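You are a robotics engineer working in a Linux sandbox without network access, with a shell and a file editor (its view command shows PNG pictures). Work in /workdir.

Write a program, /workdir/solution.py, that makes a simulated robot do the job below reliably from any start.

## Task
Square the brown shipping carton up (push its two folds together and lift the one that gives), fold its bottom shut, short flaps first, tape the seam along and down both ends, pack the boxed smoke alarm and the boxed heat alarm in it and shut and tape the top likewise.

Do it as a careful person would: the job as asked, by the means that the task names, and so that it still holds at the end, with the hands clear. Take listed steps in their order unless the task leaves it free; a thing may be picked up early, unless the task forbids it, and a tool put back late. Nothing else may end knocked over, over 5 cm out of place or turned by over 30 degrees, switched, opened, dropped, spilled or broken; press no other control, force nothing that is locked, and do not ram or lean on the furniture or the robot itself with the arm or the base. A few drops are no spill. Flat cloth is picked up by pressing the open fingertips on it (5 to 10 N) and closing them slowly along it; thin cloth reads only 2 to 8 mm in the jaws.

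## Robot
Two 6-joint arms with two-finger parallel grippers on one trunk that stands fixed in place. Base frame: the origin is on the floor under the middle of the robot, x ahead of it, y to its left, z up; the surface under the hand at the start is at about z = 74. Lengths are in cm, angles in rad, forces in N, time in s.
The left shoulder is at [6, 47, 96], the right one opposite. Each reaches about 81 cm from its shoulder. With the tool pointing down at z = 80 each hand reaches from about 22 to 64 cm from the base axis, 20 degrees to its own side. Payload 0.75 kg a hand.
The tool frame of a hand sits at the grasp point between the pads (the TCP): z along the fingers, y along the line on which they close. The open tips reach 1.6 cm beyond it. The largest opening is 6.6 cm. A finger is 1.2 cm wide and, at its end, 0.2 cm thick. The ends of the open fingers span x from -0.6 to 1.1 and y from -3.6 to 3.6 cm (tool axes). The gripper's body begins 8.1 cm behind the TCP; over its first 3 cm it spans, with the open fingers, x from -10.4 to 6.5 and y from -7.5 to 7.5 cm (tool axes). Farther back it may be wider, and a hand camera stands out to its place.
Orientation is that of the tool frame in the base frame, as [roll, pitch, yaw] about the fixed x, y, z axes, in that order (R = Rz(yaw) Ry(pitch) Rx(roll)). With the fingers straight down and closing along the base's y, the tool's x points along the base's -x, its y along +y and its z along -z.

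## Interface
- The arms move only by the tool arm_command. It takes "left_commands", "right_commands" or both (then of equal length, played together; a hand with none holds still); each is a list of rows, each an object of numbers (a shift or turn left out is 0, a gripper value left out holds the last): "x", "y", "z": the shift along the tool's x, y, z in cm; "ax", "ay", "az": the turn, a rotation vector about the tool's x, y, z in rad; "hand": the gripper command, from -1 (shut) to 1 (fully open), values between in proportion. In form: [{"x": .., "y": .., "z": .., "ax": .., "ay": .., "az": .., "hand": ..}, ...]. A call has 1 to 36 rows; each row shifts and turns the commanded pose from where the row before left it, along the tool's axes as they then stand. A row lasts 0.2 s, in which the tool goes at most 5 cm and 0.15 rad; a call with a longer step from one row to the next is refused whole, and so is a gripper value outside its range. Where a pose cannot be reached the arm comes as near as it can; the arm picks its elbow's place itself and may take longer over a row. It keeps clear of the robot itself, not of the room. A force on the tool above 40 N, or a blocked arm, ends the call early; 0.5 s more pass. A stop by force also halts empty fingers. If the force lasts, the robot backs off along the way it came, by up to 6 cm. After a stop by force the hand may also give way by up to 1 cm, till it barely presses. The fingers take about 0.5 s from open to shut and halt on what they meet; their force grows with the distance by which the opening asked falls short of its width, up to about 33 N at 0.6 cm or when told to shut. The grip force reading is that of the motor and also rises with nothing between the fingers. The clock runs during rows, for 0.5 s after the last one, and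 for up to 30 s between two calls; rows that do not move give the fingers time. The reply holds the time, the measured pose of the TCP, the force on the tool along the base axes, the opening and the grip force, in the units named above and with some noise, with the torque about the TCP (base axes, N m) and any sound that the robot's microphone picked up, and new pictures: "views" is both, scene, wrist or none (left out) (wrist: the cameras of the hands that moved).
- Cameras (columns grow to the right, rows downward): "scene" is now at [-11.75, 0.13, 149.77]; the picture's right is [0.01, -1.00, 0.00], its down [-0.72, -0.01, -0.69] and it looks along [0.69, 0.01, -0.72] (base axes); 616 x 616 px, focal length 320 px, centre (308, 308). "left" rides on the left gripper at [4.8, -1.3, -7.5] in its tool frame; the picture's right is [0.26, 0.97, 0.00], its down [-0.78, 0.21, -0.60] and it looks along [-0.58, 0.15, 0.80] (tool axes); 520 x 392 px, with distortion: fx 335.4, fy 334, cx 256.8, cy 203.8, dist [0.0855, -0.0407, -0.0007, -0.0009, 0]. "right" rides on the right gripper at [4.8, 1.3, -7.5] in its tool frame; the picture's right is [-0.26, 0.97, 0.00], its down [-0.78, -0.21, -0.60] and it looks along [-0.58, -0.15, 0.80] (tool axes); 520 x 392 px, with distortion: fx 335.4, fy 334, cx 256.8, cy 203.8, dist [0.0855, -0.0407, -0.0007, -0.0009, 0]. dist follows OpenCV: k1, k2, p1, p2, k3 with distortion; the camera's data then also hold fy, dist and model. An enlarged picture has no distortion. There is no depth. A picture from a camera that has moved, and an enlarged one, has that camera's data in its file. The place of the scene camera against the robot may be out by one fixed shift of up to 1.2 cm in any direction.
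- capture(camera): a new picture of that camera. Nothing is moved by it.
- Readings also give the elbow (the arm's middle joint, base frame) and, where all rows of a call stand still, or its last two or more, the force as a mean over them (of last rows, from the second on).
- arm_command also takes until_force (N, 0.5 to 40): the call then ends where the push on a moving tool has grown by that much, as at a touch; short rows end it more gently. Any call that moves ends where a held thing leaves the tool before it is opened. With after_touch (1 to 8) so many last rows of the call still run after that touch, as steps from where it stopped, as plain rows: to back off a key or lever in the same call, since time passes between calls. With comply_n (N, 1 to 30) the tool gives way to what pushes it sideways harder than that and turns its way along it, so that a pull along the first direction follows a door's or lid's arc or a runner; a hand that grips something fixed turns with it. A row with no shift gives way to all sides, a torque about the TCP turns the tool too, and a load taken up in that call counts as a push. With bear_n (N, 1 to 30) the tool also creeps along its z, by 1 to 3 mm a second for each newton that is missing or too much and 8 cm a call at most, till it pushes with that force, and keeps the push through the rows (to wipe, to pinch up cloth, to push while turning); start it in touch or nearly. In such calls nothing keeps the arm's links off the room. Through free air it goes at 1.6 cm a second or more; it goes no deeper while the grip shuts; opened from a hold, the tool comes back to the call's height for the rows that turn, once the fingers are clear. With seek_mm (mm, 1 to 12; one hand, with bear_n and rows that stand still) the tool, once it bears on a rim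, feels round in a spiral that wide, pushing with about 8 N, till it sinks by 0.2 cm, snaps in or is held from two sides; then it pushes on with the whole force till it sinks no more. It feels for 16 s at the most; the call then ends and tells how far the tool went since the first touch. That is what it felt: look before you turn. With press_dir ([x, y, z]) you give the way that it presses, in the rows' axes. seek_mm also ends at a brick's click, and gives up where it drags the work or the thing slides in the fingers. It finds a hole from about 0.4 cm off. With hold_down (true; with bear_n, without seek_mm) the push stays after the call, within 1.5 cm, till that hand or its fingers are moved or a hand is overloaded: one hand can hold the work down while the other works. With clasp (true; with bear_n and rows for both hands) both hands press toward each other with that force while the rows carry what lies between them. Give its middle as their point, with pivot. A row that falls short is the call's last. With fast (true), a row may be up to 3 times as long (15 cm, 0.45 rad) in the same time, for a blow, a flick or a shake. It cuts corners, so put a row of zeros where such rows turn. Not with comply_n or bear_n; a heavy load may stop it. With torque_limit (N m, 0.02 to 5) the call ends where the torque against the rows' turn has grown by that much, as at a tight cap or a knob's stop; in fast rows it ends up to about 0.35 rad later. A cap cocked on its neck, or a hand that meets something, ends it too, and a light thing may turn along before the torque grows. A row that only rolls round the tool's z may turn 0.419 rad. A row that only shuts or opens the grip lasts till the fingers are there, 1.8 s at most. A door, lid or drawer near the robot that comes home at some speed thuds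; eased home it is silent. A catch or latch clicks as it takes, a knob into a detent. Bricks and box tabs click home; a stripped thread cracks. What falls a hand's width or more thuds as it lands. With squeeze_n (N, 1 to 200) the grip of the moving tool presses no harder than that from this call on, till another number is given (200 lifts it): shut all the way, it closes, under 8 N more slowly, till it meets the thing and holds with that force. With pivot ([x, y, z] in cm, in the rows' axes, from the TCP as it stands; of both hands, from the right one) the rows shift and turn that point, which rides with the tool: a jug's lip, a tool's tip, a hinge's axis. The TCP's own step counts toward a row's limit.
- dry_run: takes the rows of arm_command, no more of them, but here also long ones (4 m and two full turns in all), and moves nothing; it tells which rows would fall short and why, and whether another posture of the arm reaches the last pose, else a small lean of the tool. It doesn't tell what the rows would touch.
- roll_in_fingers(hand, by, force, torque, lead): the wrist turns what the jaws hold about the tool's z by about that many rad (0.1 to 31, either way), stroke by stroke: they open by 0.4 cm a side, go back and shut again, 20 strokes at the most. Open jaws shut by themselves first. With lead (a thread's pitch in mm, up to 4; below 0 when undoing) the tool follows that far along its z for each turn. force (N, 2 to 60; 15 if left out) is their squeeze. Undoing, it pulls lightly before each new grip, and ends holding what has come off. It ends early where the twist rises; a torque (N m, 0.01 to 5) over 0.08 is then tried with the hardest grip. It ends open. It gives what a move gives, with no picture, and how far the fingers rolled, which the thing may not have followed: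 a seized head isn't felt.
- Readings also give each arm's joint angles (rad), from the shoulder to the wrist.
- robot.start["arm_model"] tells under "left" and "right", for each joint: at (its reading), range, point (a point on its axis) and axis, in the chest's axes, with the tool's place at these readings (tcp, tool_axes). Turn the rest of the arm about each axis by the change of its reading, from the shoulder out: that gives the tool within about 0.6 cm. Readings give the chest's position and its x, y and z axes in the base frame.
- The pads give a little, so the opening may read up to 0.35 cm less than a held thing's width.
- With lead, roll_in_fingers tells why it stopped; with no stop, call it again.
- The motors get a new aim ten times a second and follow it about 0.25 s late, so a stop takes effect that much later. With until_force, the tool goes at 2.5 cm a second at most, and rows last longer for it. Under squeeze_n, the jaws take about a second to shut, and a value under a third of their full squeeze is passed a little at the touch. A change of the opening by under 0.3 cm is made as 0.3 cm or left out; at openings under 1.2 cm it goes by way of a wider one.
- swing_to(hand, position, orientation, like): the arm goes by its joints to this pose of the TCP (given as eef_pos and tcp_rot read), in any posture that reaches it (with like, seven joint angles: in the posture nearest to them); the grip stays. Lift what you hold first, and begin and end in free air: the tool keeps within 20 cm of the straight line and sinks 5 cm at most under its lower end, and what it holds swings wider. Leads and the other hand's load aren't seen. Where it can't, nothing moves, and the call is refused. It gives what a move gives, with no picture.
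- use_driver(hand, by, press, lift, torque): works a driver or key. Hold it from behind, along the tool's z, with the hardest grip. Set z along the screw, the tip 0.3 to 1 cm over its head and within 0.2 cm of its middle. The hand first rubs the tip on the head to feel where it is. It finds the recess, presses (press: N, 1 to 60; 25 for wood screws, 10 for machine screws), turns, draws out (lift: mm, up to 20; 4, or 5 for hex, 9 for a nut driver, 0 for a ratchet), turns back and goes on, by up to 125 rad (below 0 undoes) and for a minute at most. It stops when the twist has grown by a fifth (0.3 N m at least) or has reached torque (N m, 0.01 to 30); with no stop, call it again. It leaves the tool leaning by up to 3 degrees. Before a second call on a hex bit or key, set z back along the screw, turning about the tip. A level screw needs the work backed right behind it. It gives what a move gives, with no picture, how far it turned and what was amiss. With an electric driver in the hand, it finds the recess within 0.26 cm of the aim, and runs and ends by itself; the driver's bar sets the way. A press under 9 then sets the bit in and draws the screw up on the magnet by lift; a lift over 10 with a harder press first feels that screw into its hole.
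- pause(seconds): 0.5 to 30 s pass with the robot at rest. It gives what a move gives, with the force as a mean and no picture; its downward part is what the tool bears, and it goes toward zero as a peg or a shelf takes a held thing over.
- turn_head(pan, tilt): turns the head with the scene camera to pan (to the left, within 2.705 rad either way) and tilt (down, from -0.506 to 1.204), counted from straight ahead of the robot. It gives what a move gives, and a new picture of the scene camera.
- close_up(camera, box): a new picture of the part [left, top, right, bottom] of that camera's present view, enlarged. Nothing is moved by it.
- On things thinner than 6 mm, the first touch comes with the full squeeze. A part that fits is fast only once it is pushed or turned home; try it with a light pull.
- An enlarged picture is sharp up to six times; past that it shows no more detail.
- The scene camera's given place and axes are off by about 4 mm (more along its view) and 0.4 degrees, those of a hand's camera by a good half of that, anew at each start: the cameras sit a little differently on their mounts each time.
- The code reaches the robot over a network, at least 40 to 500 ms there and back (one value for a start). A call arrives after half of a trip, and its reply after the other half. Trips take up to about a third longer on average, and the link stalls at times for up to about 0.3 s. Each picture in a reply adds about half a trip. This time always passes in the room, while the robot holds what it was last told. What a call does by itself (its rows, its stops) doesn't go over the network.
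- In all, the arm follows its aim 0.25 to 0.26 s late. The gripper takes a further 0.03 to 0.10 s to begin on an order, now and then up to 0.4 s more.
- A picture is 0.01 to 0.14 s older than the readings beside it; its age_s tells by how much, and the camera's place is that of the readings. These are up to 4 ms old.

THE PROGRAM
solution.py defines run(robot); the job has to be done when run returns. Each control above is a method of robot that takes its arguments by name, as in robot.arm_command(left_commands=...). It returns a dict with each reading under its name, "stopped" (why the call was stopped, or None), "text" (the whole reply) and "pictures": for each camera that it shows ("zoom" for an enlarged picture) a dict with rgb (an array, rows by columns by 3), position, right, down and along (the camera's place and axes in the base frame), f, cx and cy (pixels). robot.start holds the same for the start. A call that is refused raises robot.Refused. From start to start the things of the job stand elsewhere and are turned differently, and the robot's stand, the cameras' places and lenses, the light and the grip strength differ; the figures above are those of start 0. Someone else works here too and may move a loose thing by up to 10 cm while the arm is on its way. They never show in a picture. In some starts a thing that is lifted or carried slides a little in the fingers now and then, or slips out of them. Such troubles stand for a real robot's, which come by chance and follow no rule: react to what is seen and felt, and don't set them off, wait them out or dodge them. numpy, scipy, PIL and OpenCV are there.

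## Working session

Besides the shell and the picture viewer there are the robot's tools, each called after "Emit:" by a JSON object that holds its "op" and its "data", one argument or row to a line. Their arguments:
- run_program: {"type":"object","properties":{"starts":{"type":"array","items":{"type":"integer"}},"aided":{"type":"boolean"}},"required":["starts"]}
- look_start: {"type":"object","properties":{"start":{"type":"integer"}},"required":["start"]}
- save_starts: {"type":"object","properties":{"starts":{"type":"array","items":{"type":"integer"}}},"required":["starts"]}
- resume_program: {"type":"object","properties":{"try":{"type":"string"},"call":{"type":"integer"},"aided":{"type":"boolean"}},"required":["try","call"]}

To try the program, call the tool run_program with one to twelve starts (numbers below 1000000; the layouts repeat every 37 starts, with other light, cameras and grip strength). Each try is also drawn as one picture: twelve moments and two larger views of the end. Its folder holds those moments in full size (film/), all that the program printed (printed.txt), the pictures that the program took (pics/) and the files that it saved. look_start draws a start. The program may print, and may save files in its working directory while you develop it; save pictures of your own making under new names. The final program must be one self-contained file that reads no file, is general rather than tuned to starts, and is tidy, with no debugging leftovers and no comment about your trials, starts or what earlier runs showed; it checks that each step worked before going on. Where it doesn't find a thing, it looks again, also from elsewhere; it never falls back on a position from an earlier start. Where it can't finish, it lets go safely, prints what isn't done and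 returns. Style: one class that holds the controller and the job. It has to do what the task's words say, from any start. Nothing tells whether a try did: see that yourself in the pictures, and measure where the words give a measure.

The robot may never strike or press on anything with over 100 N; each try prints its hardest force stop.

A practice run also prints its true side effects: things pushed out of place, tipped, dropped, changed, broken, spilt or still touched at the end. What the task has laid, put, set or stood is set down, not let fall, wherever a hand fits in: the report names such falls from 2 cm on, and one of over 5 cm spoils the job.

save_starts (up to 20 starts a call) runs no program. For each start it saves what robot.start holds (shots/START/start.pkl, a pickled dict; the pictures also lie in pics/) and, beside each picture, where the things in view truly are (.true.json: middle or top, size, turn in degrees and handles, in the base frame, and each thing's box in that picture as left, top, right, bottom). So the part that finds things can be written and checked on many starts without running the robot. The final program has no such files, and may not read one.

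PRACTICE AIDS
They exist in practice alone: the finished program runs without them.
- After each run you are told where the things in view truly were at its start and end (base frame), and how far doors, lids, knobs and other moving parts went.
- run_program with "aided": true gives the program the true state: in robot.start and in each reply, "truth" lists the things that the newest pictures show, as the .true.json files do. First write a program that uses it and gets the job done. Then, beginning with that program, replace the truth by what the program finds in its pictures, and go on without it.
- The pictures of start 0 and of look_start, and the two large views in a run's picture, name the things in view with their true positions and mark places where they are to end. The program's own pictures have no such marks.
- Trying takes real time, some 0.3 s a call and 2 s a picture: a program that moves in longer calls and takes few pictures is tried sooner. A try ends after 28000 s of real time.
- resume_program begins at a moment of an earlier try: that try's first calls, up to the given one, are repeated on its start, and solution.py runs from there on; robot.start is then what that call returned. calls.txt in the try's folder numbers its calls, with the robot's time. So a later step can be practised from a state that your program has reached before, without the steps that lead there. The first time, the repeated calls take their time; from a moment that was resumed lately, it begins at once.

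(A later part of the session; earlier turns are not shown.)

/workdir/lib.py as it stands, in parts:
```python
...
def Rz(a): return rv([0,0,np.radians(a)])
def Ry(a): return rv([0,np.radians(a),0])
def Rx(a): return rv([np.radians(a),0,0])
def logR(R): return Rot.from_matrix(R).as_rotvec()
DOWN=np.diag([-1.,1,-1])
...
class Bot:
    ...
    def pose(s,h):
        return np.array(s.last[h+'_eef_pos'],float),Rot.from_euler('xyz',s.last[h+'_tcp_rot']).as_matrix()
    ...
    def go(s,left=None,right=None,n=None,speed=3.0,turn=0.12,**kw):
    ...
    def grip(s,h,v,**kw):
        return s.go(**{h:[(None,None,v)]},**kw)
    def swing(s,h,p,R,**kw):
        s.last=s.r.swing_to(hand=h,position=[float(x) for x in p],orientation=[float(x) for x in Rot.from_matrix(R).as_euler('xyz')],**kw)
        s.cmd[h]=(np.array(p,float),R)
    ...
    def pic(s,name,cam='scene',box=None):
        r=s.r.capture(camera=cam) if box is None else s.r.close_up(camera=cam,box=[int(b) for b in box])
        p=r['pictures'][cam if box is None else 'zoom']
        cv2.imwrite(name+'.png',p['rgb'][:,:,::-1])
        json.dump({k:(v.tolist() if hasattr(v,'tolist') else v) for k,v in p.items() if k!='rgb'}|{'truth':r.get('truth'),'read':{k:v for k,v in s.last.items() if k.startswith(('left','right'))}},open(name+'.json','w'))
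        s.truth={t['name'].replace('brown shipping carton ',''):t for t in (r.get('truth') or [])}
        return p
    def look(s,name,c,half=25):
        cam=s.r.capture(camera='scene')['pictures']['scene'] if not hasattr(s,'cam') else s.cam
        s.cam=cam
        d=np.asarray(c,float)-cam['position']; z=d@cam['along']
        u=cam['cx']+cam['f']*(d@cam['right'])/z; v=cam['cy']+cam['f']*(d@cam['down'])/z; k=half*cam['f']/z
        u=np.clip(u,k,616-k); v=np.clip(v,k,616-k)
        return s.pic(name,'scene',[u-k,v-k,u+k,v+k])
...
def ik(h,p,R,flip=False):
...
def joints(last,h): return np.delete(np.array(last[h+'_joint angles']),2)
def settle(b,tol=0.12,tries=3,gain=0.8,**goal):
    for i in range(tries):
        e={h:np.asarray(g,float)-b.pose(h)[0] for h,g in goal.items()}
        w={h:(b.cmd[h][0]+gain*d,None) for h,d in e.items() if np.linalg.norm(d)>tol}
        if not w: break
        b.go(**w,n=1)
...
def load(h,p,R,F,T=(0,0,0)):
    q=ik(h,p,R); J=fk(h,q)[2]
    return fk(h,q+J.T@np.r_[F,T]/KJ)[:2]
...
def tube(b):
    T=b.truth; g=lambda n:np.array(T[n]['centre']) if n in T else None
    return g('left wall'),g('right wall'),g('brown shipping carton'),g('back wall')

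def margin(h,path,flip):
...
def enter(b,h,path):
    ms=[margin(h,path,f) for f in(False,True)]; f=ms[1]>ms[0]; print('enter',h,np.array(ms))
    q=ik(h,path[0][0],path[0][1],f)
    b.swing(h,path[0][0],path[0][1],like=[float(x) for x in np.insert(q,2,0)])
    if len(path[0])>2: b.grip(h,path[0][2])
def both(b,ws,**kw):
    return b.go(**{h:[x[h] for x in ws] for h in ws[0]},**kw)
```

Emit:
{"op": "resume_program", "data": {
  "try": "026_start15",
  "call": 73,
  "aided": true
}}

```text
start 15: the program ran to its end; ended at 180 s after 27 calls; force stops 0; side effects: shipper back bottom is still touched; shipper front bottom is still touched; picture: runs/037_start15/film.png
truly, at the start (base frame, cm): brown shipping carton middle [42.2, -13.6, 74.2], turned -95.0 degrees; boxed smoke alarm middle [35.0, 18.5, 79.2], turned -89.0 degrees; brown shipping carton inside top [36.5, -13.0, 82.8], turned -95.0 degrees; boxed heat alarm middle [52.0, 17.8, 79.2], turned -13.0 degrees; brown shipping carton left bottom flap middle [32.3, -9.1, 74.9], turned to 0.0 degrees (shut 90.0, open 0.0); brown shipping carton front bottom flap middle [31.6, -12.5, 74.2], turned to 0.0 degrees (shut 90.0, open 0.0); brown shipping carton left wall middle [42.5, -10.1, 74.9], turned to 2.0 degrees (shut 90.0, open 0.0); brown shipping carton back bottom flap middle [30.0, -29.5, 75.2], turned to 0.0 degrees (shut 90.0, open 0.0); brown shipping carton back wall middle [40.6, -30.5, 75.2], turned to 178.0 degrees (shut 90.0, open 0.0); brown shipping carton left top flap middle [52.7, -11.0, 74.9], turned to 0.0 degrees (shut 90.0, open 0.0); brown shipping carton front top flap middle [52.8, -14.6, 74.2], turned to 0.0 degrees (shut 90.0, open 0.0); brown shipping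 carton back top flap middle [51.2, -31.5, 75.2], turned to 0.0 degrees (shut 90.0, open 0.0)
truly, at the end (base frame, cm): brown shipping carton middle [29.1, -6.6, 88.9], turned -97.0 degrees; boxed smoke alarm middle [30.8, 16.6, 76.6], turned -102.0 degrees; brown shipping carton inside top [37.7, -7.7, 94.6], turned -97.0 degrees; boxed heat alarm middle [52.0, 17.8, 79.2], turned -13.0 degrees; brown shipping carton back bottom flap middle [42.0, -8.7, 95.2], turned to 90.3 degrees (shut 90.0, open 0.0); brown shipping carton front bottom flap middle [33.4, -7.1, 95.2], turned to 90.3 degrees (shut 90.0, open 0.0); brown shipping carton right bottom flap middle [36.8, -15.7, 94.8], turned to 90.0 degrees (shut 90.0, open 0.0); brown shipping carton back wall middle [46.3, -9.2, 88.9], turned to 91.5 degrees (shut 90.0, open 0.0); brown shipping carton left wall middle [39.3, 4.2, 88.9], turned to 88.5 degrees (shut 90.0, open 0.0); brown shipping carton right wall middle [36.2, -20.0, 88.9], turned to 88.5 degrees (shut 90.0, open 0.0); brown shipping carton front top flap middle [29.4, -6.6, 78.3], turned to 3.7 degrees (shut 90.0, open 0.0); brown shipping carton back top flap middle [46.4, -9.2, 78.3], turned to -1.0 degrees (shut 90.0, open 0.0); brown shipping carton left top flap middle [39.3, 4.2, 78.6], turned to 0.0 degrees (shut 90.0, open 0.0); brown shipping carton right top flap middle [36.2, -20.0, 78.6], turned to -0.0 degrees (shut 90.0, open 0.0); carton leaflet middle [72.9, -21.8, 87.3], turned -92.0 degrees
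truly, parts that move: brown shipping carton left bottom flap turns from 90 (shut) to 0 (open) degrees: 0 at the start, 0 to 96.5 on the way, 90 at the end; brown shipping carton front bottom flap turns from 90 (shut) to 0 (open) degrees: 0 at the start, -1.2 to 90.3 on the way, 90.3 at the end; brown shipping carton left wall turns from 90 (shut) to 0 (open) degrees: 2 at the start, 2 to 88.9 on the way, 88.5 at the end; brown shipping carton back bottom flap turns from 90 (shut) to 0 (open) degrees: 0 at the start, -0.9 to 90.3 on the way, 90.3 at the end; brown shipping carton back wall turns from 90 (shut) to 0 (open) degrees: 178 at the start, 91.1 to 178 on the way, 91.5 at the end; brown shipping carton left top flap turns from 90 (shut) to 0 (open) degrees: 0 at the start, 0 to 0 on the way, 0 at the end; brown shipping carton front top flap turns from 90 (shut) to 0 (open) degrees: 0 at the start, -1.4 to 3.7 on the way, 3.7 at the end; brown shipping carton back top flap turns from 90 (shut) to 0 (open) degrees: 0 at the start, -1 to 4 on the way, -1 at the end
00 [27.5, -7.3, 88.9] -85.0 81.9 B [-0.0, 0.0, 0.1, 0.0] T [0.5, 0.8]
enter left [0.83 0.71]
enter right [ 0.86 -0.06]
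0 [28.1, -8.5, 88.9] -84.0 88.0 B [92.6, 105.9, -1.2, -0.9] T [0.9, 2.8]
1 [28.3, -7.9, 88.9] -83.0 87.8 B [93.8, 107.1, -1.2, -0.9] T [0.9, 2.6]
2 [28.2, -7.8, 88.9] -83.0 87.8 B [96.5, 106.4, -1.2, -0.9] T [1.0, 2.3]
3 [28.8, -8.1, 88.9] -84.0 88.5 B [94.7, 106.2, 15.2, -0.9] T [0.8, 3.5]
4 [28.9, -8.1, 88.9] -84.0 88.5 B [94.4, 106.0, 43.0, -0.9] T [0.4, 4.0]
5 [30.2, -6.8, 88.9] -95.0 88.9 B [87.7, 85.4, 41.9, -0.9] T [-1.4, 3.6]
6 [29.8, -6.5, 88.9] -95.0 88.5 B [90.0, 90.0, 90.3, -0.9] T [0.9, 1.2]
enter right [0.46 0.29]
7 [29.1, -6.6, 88.9] -97.0 88.5 B [90.0, 90.0, 90.3, 90.3] T [3.7, -1.0]
(array([39.3,  4.2, 88.9]), array([ 36.2, -20. ,  88.9]), array([29.1, -6.6, 88.9]), array([46.3, -9.2, 88.9]))
```

```bash
cd /workdir; tail -2 runs/037_start15/calls.txt
cat > cart.py <<'EOF'
SIDE={'left':1,'right':-1}
def top(c,K,h,pos,t=48,rho=0,w=6.6,y=0,F=None,at=None):
    s=SIDE[h]; R=K@Ry(rho)@Rx(-s*t)@Rz(s*90)@DOWN
    a=np.array([-0.4,0,1.6]) if at is None else np.array(at,float)
    p=c+K@np.array(pos,float)-R@[a[0],-s*y*(w/2+a[1]),a[2]]
    if F is not None: p,R=load(h,p,R,K@np.array(F,float))
    return p,R,w/3.3-1
S={}
def rep(b,k,upd=False,c=(36,-8,95),half=24):
    b.look('g%s'%k,c,half); T=b.truth; g=lambda n,k='now':T.get(n,{}).get(k)
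    print(k,g('brown shipping carton','centre'),g('brown shipping carton','yaw'),g('left wall'),'B',[g(n+' bottom flap') for n in('left','right','front','back')],'T',[g(n+' top flap') for n in('front','back')],[n for n in T if 'tape' in n and 'gun' not in n],b.last.get('sound') or '')
    if upd:
        l,r,f,k=tube(b); S['c']=np.r_[(l+r)[:2]/2,l[2]+5.95]; S['K']=Rz(np.degrees(np.arctan2(*(l-r)[1::-1]))-90)
P=lambda h,pos,*a,**k:top(S['c'],S['K'],h,pos,*a,**k)
gp=np.array([-4.6,-1.69,-0.2]); TR=Ry(-45)@DOWN; ROL=np.array([14.3,-5.15,0.1])
def GUN(s,z,phi,F=(0,0),x=0):
    K=S['K']; G=K@Rx(-phi)@np.column_stack([[0,0,-1],[0,-1,0],[-1,0,0]]); rol=S['c']+K@[x,s,z]
    p=rol+G@(gp-ROL); F=K@[0,F[0],F[1]]
    return load('right',p,G@TR,F+[0,0,4],np.cross(rol-p,F)/100)
def roller(b):
    p,R=b.pose('right'); return S['K'].T@(p+R@TR.T@(ROL-gp)-S['c'])
EOF
cat > e17.py <<'EOF'
def run(robot):
    b=Bot(robot); rep(b,'0',1)
    b.go(**{h:(b.pose(h)[0]+[0,s*2,10],None) for h,s in SIDE.items()},speed=1.5); rep(b,'1',1)
    hold=lambda c,K,z,F=None:{h:top(c,K,h,[0,s*8.5,z],48,0,6.6,0,F) for h,s in SIDE.items()}
    c0,K0=S['c'],S['K']; a0=np.degrees(logR(K0)[2]); c1=np.array([38,-9,c0[2]])
    ws=[hold(c0,K0,9),hold(c0,K0,.6)]+[hold(c0+(c1-c0)*k,Rz(a0+(50-a0)*k),.6,(0,0,-8)) for k in np.linspace(0,1,16)]
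    for h in SIDE: enter(b,h,[w[h] for w in ws])
    both(b,ws[1:3],speed=1.5); rep(b,'2'); both(b,ws[3:],speed=1.5); rep(b,'3',1)
    b.go(right=(b.pose('right')[0]+[0,0,10],None)); b.go(left=P('left',[0,8.5,.6],F=(0,0,-14)),n=3); rep(b,'4',1)
    G=Rz(5); g=np.array([42.4,-53.8,76.9])+G@gp
    b.swing('right',g+[0,0,25],G@TR,like=[float(x) for x in np.insert(ik('right',g+[0,0,25],G@TR),2,0)])
    b.go(right=(g+[0,0,8],G@TR,0.5)); b.go(right=(g,None)); settle(b,right=g)
    b.grip('right',-1)
    b.go(right=(g+[0,0,10],None),speed=1.5); b.go(right=(g+[0,5,32],None))
    path=[GUN(-17,0,-15),GUN(-13.4,-4.5,-15),GUN(-12,1.6,-10),GUN(0,1.6,0),GUN(12,1.6,30),GUN(13.4,-4.5,55)]
    print([margin('right',path,f) for f in(0,1)],[ik('right',*w) for w in path])
    p,R=path[0]; b.go(right=(p+[0,-8,0],R)); b.go(right=(p,R)); rep(b,'5',c=(40,-15,100),half=28); b.pic('h5','right'); print(joints(b.last,'right'))
EOF
cat > mk.sh <<'EOF'
#!/bin/bash
cat lib.py "$@" > solution.py
EOF
./mk.sh cart.py e17.py
```

```text
99 179.7 s arm_command
100 180.1 s close_up
```

Emit:
{"op": "resume_program", "data": {
  "try": "037_start15",
  "call": 100,
  "aided": true
}}

```text
start 15: the program crashed; ended at 200 s after 14 calls; force stops 0; side effects: shipper back bottom is still touched; shipper front bottom is still touched; picture: runs/038_start15/film.png
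truly, at the start (base frame, cm): brown shipping carton middle [42.2, -13.6, 74.2], turned -95.0 degrees; boxed smoke alarm middle [35.0, 18.5, 79.2], turned -89.0 degrees; brown shipping carton inside top [36.5, -13.0, 82.8], turned -95.0 degrees; boxed heat alarm middle [52.0, 17.8, 79.2], turned -13.0 degrees; brown shipping carton left bottom flap middle [32.3, -9.1, 74.9], turned to 0.0 degrees (shut 90.0, open 0.0); brown shipping carton front bottom flap middle [31.6, -12.5, 74.2], turned to 0.0 degrees (shut 90.0, open 0.0); brown shipping carton left wall middle [42.5, -10.1, 74.9], turned to 2.0 degrees (shut 90.0, open 0.0); brown shipping carton back bottom flap middle [30.0, -29.5, 75.2], turned to 0.0 degrees (shut 90.0, open 0.0); brown shipping carton back wall middle [40.6, -30.5, 75.2], turned to 178.0 degrees (shut 90.0, open 0.0); brown shipping carton left top flap middle [52.7, -11.0, 74.9], turned to 0.0 degrees (shut 90.0, open 0.0); brown shipping carton front top flap middle [52.8, -14.6, 74.2], turned to 0.0 degrees (shut 90.0, open 0.0); brown shipping carton back top flap middle [51.2, -31.5, 75.2], turned to 0.0 degrees (shut 90.0, open 0.0)
truly, at the end (base frame, cm): brown shipping carton middle [27.4, -3.2, 88.6], turned -106.0 degrees; boxed smoke alarm middle [30.8, 16.6, 76.6], turned -102.0 degrees; brown shipping carton inside top [35.7, -5.6, 94.4], turned -106.0 degrees; boxed heat alarm middle [52.0, 17.8, 79.2], turned -13.0 degrees; brown shipping carton left bottom flap middle [37.6, 1.7, 94.7], turned to 90.0 degrees (shut 90.0, open 0.0); brown shipping carton front bottom flap middle [31.5, -4.3, 95.0], turned to 90.3 degrees (shut 90.0, open 0.0); brown shipping carton back bottom flap middle [39.7, -7.4, 95.1],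 turned to 89.8 degrees (shut 90.0, open 0.0); brown shipping carton left wall middle [39.1, 5.8, 88.7], turned to 87.7 degrees (shut 90.0, open 0.0); brown shipping carton right bottom flap middle [33.6, -13.5, 94.7], turned to 90.0 degrees (shut 90.0, open 0.0); brown shipping carton back wall middle [43.9, -8.6, 88.9], turned to 92.3 degrees (shut 90.0, open 0.0); brown shipping carton right wall middle [32.3, -17.6, 88.7], turned to 87.7 degrees (shut 90.0, open 0.0); brown shipping carton front top flap middle [28.7, -3.6, 78.1], turned to 15.4 degrees (shut 90.0, open 0.0); brown shipping carton left top flap middle [39.3, 5.7, 78.5], turned to 0.0 degrees (shut 90.0, open 0.0); brown shipping carton back top flap middle [44.3, -8.7, 78.3], turned to -2.0 degrees (shut 90.0, open 0.0); brown shipping carton right top flap middle [32.5, -17.7, 78.5], turned to -0.0 degrees (shut 90.0, open 0.0); carton leaflet middle [72.9, -21.8, 87.3], turned -92.0 degrees
truly, parts that move: brown shipping carton left bottom flap turns from 90 (shut) to 0 (open) degrees: 0 at the start, 0 to 96.5 on the way, 90 at the end; brown shipping carton front bottom flap turns from 90 (shut) to 0 (open) degrees: 0 at the start, -1.2 to 90.3 on the way, 90.3 at the end; brown shipping carton left wall turns from 90 (shut) to 0 (open) degrees: 2 at the start, 2 to 88.9 on the way, 87.7 at the end; brown shipping carton back bottom flap turns from 90 (shut) to 0 (open) degrees: 0 at the start, -0.9 to 90.3 on the way, 89.8 at the end; brown shipping carton back wall turns from 90 (shut) to 0 (open) degrees: 178 at the start, 91.1 to 178 on the way, 92.3 at the end; brown shipping carton left top flap turns from 90 (shut) to 0 (open) degrees: 0 at the start, 0 to 0 on the way, 0 at the end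; brown shipping carton front top flap turns from 90 (shut) to 0 (open) degrees: 0 at the start, -1.4 to 15.4 on the way, 15.4 at the end; brown shipping carton back top flap turns from 90 (shut) to 0 (open) degrees: 0 at the start, -13.2 to 4 on the way, -2 at the end
0 [29.1, -6.6, 88.9] -97.0 88.5 B [None, 90.0, 90.3, 90.3] T [3.7, -1.0] [] 
1 [29.4, -4.2, 88.9] -105.0 87.8 B [88.9, 88.8, 52.9, 48.6] T [1.1, 0.5] [] 
enter left [-5 -5]
enter right [ 0.36 -0.  ]
2 [29.7, -3.8, 88.9] -106.0 87.7 B [90.0, 90.0, 90.3, 90.3] T [1.3, 0.5] [] 
  TEXT left hand out of reach, approached as far as the arm can: row 11 (row 11: joint 6 at its end (1 is at the shoulder); short by 0.6 cm and 0.07 rad)
  STOP None
3 [27.6, -3.2, 88.6] -106.0 87.7 B [90.0, 90.0, 90.3, 90.3] T [15.3, -13.2] [] 
Traceback (most recent call last):
  File "solution.py", line 184, in run
    b.go(right=(b.pose('right')[0]+[0,0,10],None)); b.go(left=P('left',[0,8.5,.6],F=(0,0,-14)),n=3); rep(b,'4',1)
                                                    ~~~~^^^^^^^^^^^^^^^^^^^^^^^^^^^^^^^^^^^^^^^^^^^
  File "solution.py", line 45, in go
    s.last=s.r.arm_command(**{h+'_commands':r[0][i:i+36] for h,r in rs.items()},**kw)
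           ~~~~~~~~~~~~~~~^^^^^^^^^^^^^^^^^^^^^^^^^^^^^^^^^^^^^^^^^^^^^^^^^^^^^^^^^^^
Refused: row 1 steps farther than a row can; nothing moved
```

```bash
cd /workdir; ls
```

```text
cart.py
e1.py
e10.py
e11.py
e12.py
e13.py
e14.py
e15.py
e16.py
e17.py
e2.py
e3.py
e4.py
e5.py
e6.py
e7.py
e8.py
e9.py
e9b.py
fitk.py
geo.py
grid.py
hv.py
lib.py
m.png
m2.png
maps.py
mk.sh
mont.py
pics
runs
shots
solution.py
start0
t1.py
tab.py
```

```bash
cd /workdir; cat lib.py; echo ------; cat cart.py; echo ------; cat e16.py; echo -----; cat e17.py
```

```text
import numpy as np, cv2, json
from scipy.spatial.transform import Rotation as Rot
np.set_printoptions(precision=2,suppress=True,linewidth=160)
def unit(v):
    v=np.asarray(v,float); return v/np.linalg.norm(v)
def rv(v): return Rot.from_rotvec(np.asarray(v,float)).as_matrix()
def Rz(a): return rv([0,0,np.radians(a)])
def Ry(a): return rv([0,np.radians(a),0])
def Rx(a): return rv([np.radians(a),0,0])
def logR(R): return Rot.from_matrix(R).as_rotvec()
DOWN=np.diag([-1.,1,-1])
def frame(z,y):
    z=unit(z); y=np.asarray(y,float); y=unit(y-z*(y@z)); return np.column_stack([np.cross(y,z),y,z])
class Bot:
    def __init__(s,robot):
        s.r=robot; s.last=robot.start; s.n=0
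        s.cmd={h:s.pose(h) for h in('left','right')}
    def pose(s,h):
        return np.array(s.last[h+'_eef_pos'],float),Rot.from_euler('xyz',s.last[h+'_tcp_rot']).as_matrix()
    def rows(s,h,way,n=None,speed=3.0,turn=0.12):
        p,R=s.cmd[h]; out=[]; poses=[]
        for w in way:
            q=p if w[0] is None else np.asarray(w[0],float); Q=R if w[1] is None else w[1]
            a=logR(R.T@Q)
            k=n or max(1,int(np.ceil(max(np.linalg.norm(q-p)/speed,np.linalg.norm(a)/turn))))
            p0,R0=p,R
            for i in range(1,k+1):
                pn=p0+(q-p0)*i/k; Rn=R0@rv(a*i/k)
                d=R.T@(pn-p); t=logR(R.T@Rn)
                row=dict(x=d[0],y=d[1],z=d[2],ax=t[0],ay=t[1],az=t[2])
                row={k_:float(v) for k_,v in row.items()}
                if len(w)>2 and w[2] is not None: row['hand']=float(w[2])
                out.append(row); p,R=pn,Rn; poses.append((p,R))
        return out,poses
    def go(s,left=None,right=None,n=None,speed=3.0,turn=0.12,**kw):
        ways={h:w for h,w in(('left',left),('right',right)) if w is not None}
        ways={h:(w if isinstance(w,list) else [w]) for h,w in ways.items()}
        if n is None and len(ways)==2 and all(len(w)==1 for w in ways.values()):
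            n=max(len(s.rows(h,w,None,speed,turn)[0]) for h,w in ways.items())
        rs={h:s.rows(h,w,n,speed,turn) for h,w in ways.items()}
        N=max(len(r[0]) for r in rs.values())
        for h,(r,ps) in rs.items():
            while len(r)<N: r.append({'x':0.0}); ps.append(ps[-1])
        for i in range(0,N,36):
            s.last=s.r.arm_command(**{h+'_commands':r[0][i:i+36] for h,r in rs.items()},**kw)
            for l in s.last['text'].split('\n'):
                if not l.startswith(('hardest','stops so','stopped','time','left_','right_','chest','head','left joints','right joints','truth')): print('  TEXT',l[:300])
            if s.last['stopped'] or 'out of reach' in s.last['text']:
                print('  STOP',str(s.last['stopped'])[:90])
                for h in (s.cmd if s.last['stopped'] else rs): s.cmd[h]=s.pose(h)
                return s.last
            for h in rs: s.cmd[h]=rs[h][1][min(N,i+36)-1]
        return s.last
    def grip(s,h,v,**kw):
        return s.go(**{h:[(None,None,v)]},**kw)
    def swing(s,h,p,R,**kw):
        s.last=s.r.swing_to(hand=h,position=[float(x) for x in p],orientation=[float(x) for x in Rot.from_matrix(R).as_euler('xyz')],**kw)
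        s.cmd[h]=(np.array(p,float),R)
    def show(s,tag='',hands=('left','right')):
        for h in hands:
            p,R=s.pose(h); q,Q=s.cmd[h]
            print(f"{tag} t={s.last['time']:.0f} {h[0]} p={p} err={p-q} rot={np.degrees(logR(R@Q.T)).round(1)} F={np.array(s.last[h+'_force'])} w={s.last[h+'_gripper_width']}")
    def pic(s,name,cam='scene',box=None):
        r=s.r.capture(camera=cam) if box is None else s.r.close_up(camera=cam,box=[int(b) for b in box])
        p=r['pictures'][cam if box is None else 'zoom']
        cv2.imwrite(name+'.png',p['rgb'][:,:,::-1])
        json.dump({k:(v.tolist() if hasattr(v,'tolist') else v) for k,v in p.items() if k!='rgb'}|{'truth':r.get('truth'),'read':{k:v for k,v in s.last.items() if k.startswith(('left','right'))}},open(name+'.json','w'))
        s.truth={t['name'].replace('brown shipping carton ',''):t for t in (r.get('truth') or [])}
        return p
    def look(s,name,c,half=25):
        cam=s.r.capture(camera='scene')['pictures']['scene'] if not hasattr(s,'cam') else s.cam
        s.cam=cam
        d=np.asarray(c,float)-cam['position']; z=d@cam['along']
        u=cam['cx']+cam['f']*(d@cam['right'])/z; v=cam['cy']+cam['f']*(d@cam['down'])/z; k=half*cam['f']/z
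        u=np.clip(u,k,616-k); v=np.clip(v,k,616-k)
        return s.pic(name,'scene',[u-k,v-k,u+k,v+k])
    def head(s,pan,tilt):
        s.last=s.r.turn_head(pan=pan,tilt=tilt); s.cam=s.last['pictures']['scene']
    def ang(s,tag=''):
        T=s.truth
        c=T.get('brown shipping carton',{})
        print(tag,'carton',c.get('centre'),c.get('yaw'),c.get('tilt'),{k.replace(' flap','').replace('bottom','B').replace('top','T'):t['now'] for k,t in T.items() if 'now' in t})
SH={'left':np.array([6.,47,96]),'right':np.array([6.,-47,96])}
SG={'left':np.array([-1,1,1,-1,1,-1.]),'right':np.ones(6)}
LO=np.array([-3.054,-1.815,0.035,-3.054,-1.832,-3.054]); HI=np.array([3.054,1.221,3.106,3.054,2.199,3.054])
def fk(h,q):
    a=np.asarray(q)*SG[h]; e=np.eye(3)
    R0=rv(e[2]*a[0]); R1=R0@rv(e[1]*a[1]); el=SH[h]+R1@[5.96,0,30]
    R2=R1@rv(e[1]*a[2]); w=el+R2@[0,0,30]; R3=R2@rv(e[2]*a[3]); R4=R3@rv(e[1]*a[4]); R5=R4@rv(e[2]*a[5])
    p=w+R5@[0,0,19.98]
    ax=np.array([e[2],R0[:,1],R0[:,1],R2[:,2],R3[:,1],R5[:,2]])*SG[h][:,None]
    pts=np.array([SH[h],SH[h],el,w,w,w])
    J=np.vstack([np.cross(ax,p-pts).T/100,ax.T])
    return p,R5,J,el,w
def ik(h,p,R,flip=False):
    w=np.asarray(p)-R[:,2]*19.98-SH[h]; r=np.hypot(w[0],w[1]); d=np.linalg.norm(w); L=np.hypot(5.96,30); o=np.arctan2(5.96,30)
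    c=(d*d-L*L-900)/(60*L)
    if abs(c)>1: return None
    e=np.arccos(c); q0=np.arctan2(w[1],w[0]); q1=np.arctan2(r,w[2])-np.arctan2(30*np.sin(e),L+30*np.cos(e))-o; q2=e+o
    M=(rv([0,0,q0])@rv([0,q1+q2,0])).T@R
    s=-1 if flip else 1
    q4=s*np.arccos(np.clip(M[2,2],-1,1)); q3=np.arctan2(s*M[1,2],s*M[0,2]); q5=np.arctan2(s*M[2,1],-s*M[2,0])
    return np.array([q0,q1,q2,q3,q4,q5])*SG[h]
def joints(last,h): return np.delete(np.array(last[h+'_joint angles']),2)
def settle(b,tol=0.12,tries=3,gain=0.8,**goal):
    for i in range(tries):
        e={h:np.asarray(g,float)-b.pose(h)[0] for h,g in goal.items()}
        w={h:(b.cmd[h][0]+gain*d,None) for h,d in e.items() if np.linalg.norm(d)>tol}
        if not w: break
        b.go(**w,n=1)
KJ=np.array([74,270,280,74,160,11.])
def load(h,p,R,F,T=(0,0,0)):
    q=ik(h,p,R); J=fk(h,q)[2]
    return fk(h,q+J.T@np.r_[F,T]/KJ)[:2]
CAMP={'left':np.array([4.8,-1.3,-7.5]),'right':np.array([4.8,1.3,-7.5])}
def camR(h):
    s=1 if h=='left' else -1
    u,_,v=np.linalg.svd(np.column_stack([[0.26*s,0.97,0],[-0.78,0.21*s,-0.6],[-0.58,0.15*s,0.8]])); return u@v
def aim(h,c,t,down=(0,0,-1)):
    a=unit(np.asarray(t,float)-c); d=np.asarray(down,float); d=unit(d-a*(d@a))
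    R=np.column_stack([np.cross(d,a),d,a])@camR(h).T
    return np.asarray(c,float)-R@CAMP[h],R
def jroute(b,**goal):
    """joint-interpolated way to poses"""
    qs={h:(joints(b.last,h),ik(h,g[0],g[1])) for h,g in goal.items()}
    for h,(a,q) in qs.items():
        assert q is not None and np.all(q*SG[h]>LO) and np.all(q*SG[h]<HI),(h,q)
    n=max(int(np.ceil(np.abs(q-a).max()/0.07)) for a,q in qs.values())+1
    while True:
        w={h:[fk(h,a+(q-a)*i/n)[:2]+tuple(goal[h][2:]) for i in range(1,n+1)] for h,(a,q) in qs.items()}
        ok=all(np.linalg.norm(x[0]-y[0])<4.5 and np.linalg.norm(logR(x[1].T@y[1]))<0.14 for h,l in w.items() for x,y in zip([b.cmd[h]]+l,l))
        if ok: break
        n+=3
    return b.go(**w,n=1)
def tube(b):
    T=b.truth; g=lambda n:np.array(T[n]['centre']) if n in T else None
    return g('left wall'),g('right wall'),g('brown shipping carton'),g('back wall')

def margin(h,path,flip):
    m=9; prev=None
    for w in path:
        q=ik(h,w[0],w[1],flip)
        if q is None: return -9
        a=q*SG[h]; m=min(m,(a-LO).min(),(HI-a).min())
        if prev is not None and np.abs(q-prev).max()>3: return -5
        prev=q
    return m
def enter(b,h,path):
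    ms=[margin(h,path,f) for f in(False,True)]; f=ms[1]>ms[0]; print('enter',h,np.array(ms))
    q=ik(h,path[0][0],path[0][1],f)
    b.swing(h,path[0][0],path[0][1],like=[float(x) for x in np.insert(q,2,0)])
    if len(path[0])>2: b.grip(h,path[0][2])
def both(b,ws,**kw):
    return b.go(**{h:[x[h] for x in ws] for h in ws[0]},**kw)
------
SIDE={'left':1,'right':-1}
def top(c,K,h,pos,t=48,rho=0,w=6.6,y=0,F=None,at=None):
    s=SIDE[h]; R=K@Ry(rho)@Rx(-s*t)@Rz(s*90)@DOWN
    a=np.array([-0.4,0,1.6]) if at is None else np.array(at,float)
    p=c+K@np.array(pos,float)-R@[a[0],-s*y*(w/2+a[1]),a[2]]
    if F is not None: p,R=load(h,p,R,K@np.array(F,float))
    return p,R,w/3.3-1
S={}
def rep(b,k,upd=False,c=(36,-8,95),half=24):
    b.look('g%s'%k,c,half); T=b.truth; g=lambda n,k='now':T.get(n,{}).get(k)
    print(k,g('brown shipping carton','centre'),g('brown shipping carton','yaw'),g('left wall'),'B',[g(n+' bottom flap') for n in('left','right','front','back')],'T',[g(n+' top flap') for n in('front','back')],[n for n in T if 'tape' in n and 'gun' not in n],b.last.get('sound') or '')
    if upd:
        l,r,f,k=tube(b); S['c']=np.r_[(l+r)[:2]/2,l[2]+5.95]; S['K']=Rz(np.degrees(np.arctan2(*(l-r)[1::-1]))-90)
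P=lambda h,pos,*a,**k:top(S['c'],S['K'],h,pos,*a,**k)
gp=np.array([-4.6,-1.69,-0.2]); TR=Ry(-45)@DOWN; ROL=np.array([14.3,-5.15,0.1])
def GUN(s,z,phi,F=(0,0),x=0):
    K=S['K']; G=K@Rx(-phi)@np.column_stack([[0,0,-1],[0,-1,0],[-1,0,0]]); rol=S['c']+K@[x,s,z]
    p=rol+G@(gp-ROL); F=K@[0,F[0],F[1]]
    return load('right',p,G@TR,F+[0,0,4],np.cross(rol-p,F)/100)
def roller(b):
    p,R=b.pose('right'); return S['K'].T@(p+R@TR.T@(ROL-gp)-S['c'])
------
SIDE={'left':1,'right':-1}
def top(c,K,h,pos,t=48,rho=0,w=6.6,y=0,F=None,at=None):
    s=SIDE[h]; R=K@Ry(rho)@Rx(-s*t)@Rz(s*90)@DOWN
    a=np.array([-0.4,0,1.6]) if at is None else np.array(at,float)
    p=c+K@np.array(pos,float)-R@[a[0],-s*y*(w/2+a[1]),a[2]]
    if F is not None: p,R=load(h,p,R,np.array(F,float))
    return p,R,w/3.3-1
def run(robot):
    b=Bot(robot); S={}
    def rep(k,upd=False,c=(36,-8,95),half=24):
        b.look('g%s'%k,c,half); T=b.truth; g=lambda n,k='now':T.get(n,{}).get(k)
        print(k,g('brown shipping carton','centre'),g('brown shipping carton','yaw'),g('left wall'),'B',[g(n+' bottom flap') for n in('left','right','front','back')],'T',[g(n+' top flap') for n in('front','back')])
        if upd:
            l,r,f,k=tube(b); S['c']=np.r_[(l+r)[:2]/2,94.85]; S['K']=Rz(np.degrees(np.arctan2(*(l-r)[1::-1]))-90)
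    P=lambda h,pos,*a,**k:top(S['c'],S['K'],h,pos,*a,**k)
    X=3.3
    def W(s,z,lam):
        R=S['K']@Rx(lam)@DOWN
        return S['c']+S['K']@[X,s,z]-R@[0,-3.4,1.6],R,1
    def arc(al,r,n):
        a=np.radians(al); return 12.17-r*np.sin(a)+n*np.cos(a),r*np.cos(a)+n*np.sin(a)
    def short(al,off=0):
        s,z=arc(min(al,99),4.8+np.interp(al,[0,90],[1.5,0]),0.2+off+0.7*np.cos(np.radians(al))**2); s2,z2=arc(al,6.5,0.3+off)
        return dict(left=P('left',[X,s,z],np.interp(al,[50,97],[48,55]),w=0),right=W(-s2,z2,np.interp(al,[0,105],[42,20])))
    def lon(h,f,be,r,s0,t=48,rho=0,w=0,F=None):
        a=np.radians(be)
        return P(h,[f*(8.67-r*np.sin(a)+.3*np.cos(a)),SIDE[h]*s0,.35+r*np.cos(a)+.3*np.sin(a)],t,rho,w,f,F)
    b.go(**{h:(b.cmd[h][0]+[0,s*3,10],None) for h,s in SIDE.items()}); rep('00',1)
    ws=[short(0,4)]+[short(x) for x in range(0,106,7)]
    for h in SIDE: enter(b,h,[w[h] for w in ws])
    both(b,[short(0,3)]+[short(x) for x in range(0,106,7)],speed=1.5); rep('0',1)
    b.go(right=[W(-4.5,-2,20),W(-3.3,-2.7,20),W(-1.9,-2.7,20)],speed=1); rep('1'); b.pic('h1','right')
    b.go(left=[P('left',[X,11,3],55,0,0),P('left',[X,16,8],50,0,0),P('left',[-11,16,11],40,-25,0),lon('left',-1,-15,7.4,4,40,-25)]); rep('2',1)
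    b.go(left=[lon('left',-1,be,7.4,4,40,-25) for be in range(0,36,7)],speed=1.5); rep('3')
    b.go(left=[lon('left',-1,be,7.4,4,40,-25) for be in range(42,64,7)],speed=1.5); rep('4')
    b.go(right=[W(-3,0,20),W(-7,9,20)],speed=1.5); rep('5')
    b.go(left=[lon('left',-1,be,7.4,4,40,-25) for be in (70,77,84,91)]+[lon('left',-1,91,7.4,4,40,-25,F=(0,0,-10))],speed=1.5); rep('6',1)
    ws=[P('right',[6,-12,14],45,15,0),lon('right',1,-25,12,0,45,15),lon('right',1,-25,7.3,0,45,15)]
    enter(b,'right',ws); b.go(right=ws[1:])
    b.go(right=[lon('right',1,be,7.3,0,45,15) for be in range(-14,92,7)],speed=1.5); rep('7')
    print(tube(b))
-----
def run(robot):
    b=Bot(robot); rep(b,'0',1)
    b.go(**{h:(b.pose(h)[0]+[0,s*2,10],None) for h,s in SIDE.items()},speed=1.5); rep(b,'1',1)
    hold=lambda c,K,z,F=None:{h:top(c,K,h,[0,s*8.5,z],48,0,6.6,0,F) for h,s in SIDE.items()}
    c0,K0=S['c'],S['K']; a0=np.degrees(logR(K0)[2]); c1=np.array([38,-9,c0[2]])
    ws=[hold(c0,K0,9),hold(c0,K0,.6)]+[hold(c0+(c1-c0)*k,Rz(a0+(50-a0)*k),.6,(0,0,-8)) for k in np.linspace(0,1,16)]
    for h in SIDE: enter(b,h,[w[h] for w in ws])
    both(b,ws[1:3],speed=1.5); rep(b,'2'); both(b,ws[3:],speed=1.5); rep(b,'3',1)
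    b.go(right=(b.pose('right')[0]+[0,0,10],None)); b.go(left=P('left',[0,8.5,.6],F=(0,0,-14)),n=3); rep(b,'4',1)
    G=Rz(5); g=np.array([42.4,-53.8,76.9])+G@gp
    b.swing('right',g+[0,0,25],G@TR,like=[float(x) for x in np.insert(ik('right',g+[0,0,25],G@TR),2,0)])
    b.go(right=(g+[0,0,8],G@TR,0.5)); b.go(right=(g,None)); settle(b,right=g)
    b.grip('right',-1)
    b.go(right=(g+[0,0,10],None),speed=1.5); b.go(right=(g+[0,5,32],None))
    path=[GUN(-17,0,-15),GUN(-13.4,-4.5,-15),GUN(-12,1.6,-10),GUN(0,1.6,0),GUN(12,1.6,30),GUN(13.4,-4.5,55)]
    print([margin('right',path,f) for f in(0,1)],[ik('right',*w) for w in path])
    p,R=path[0]; b.go(right=(p+[0,-8,0],R)); b.go(right=(p,R)); rep(b,'5',c=(40,-15,100),half=28); b.pic('h5','right'); print(joints(b.last,'right'))
```

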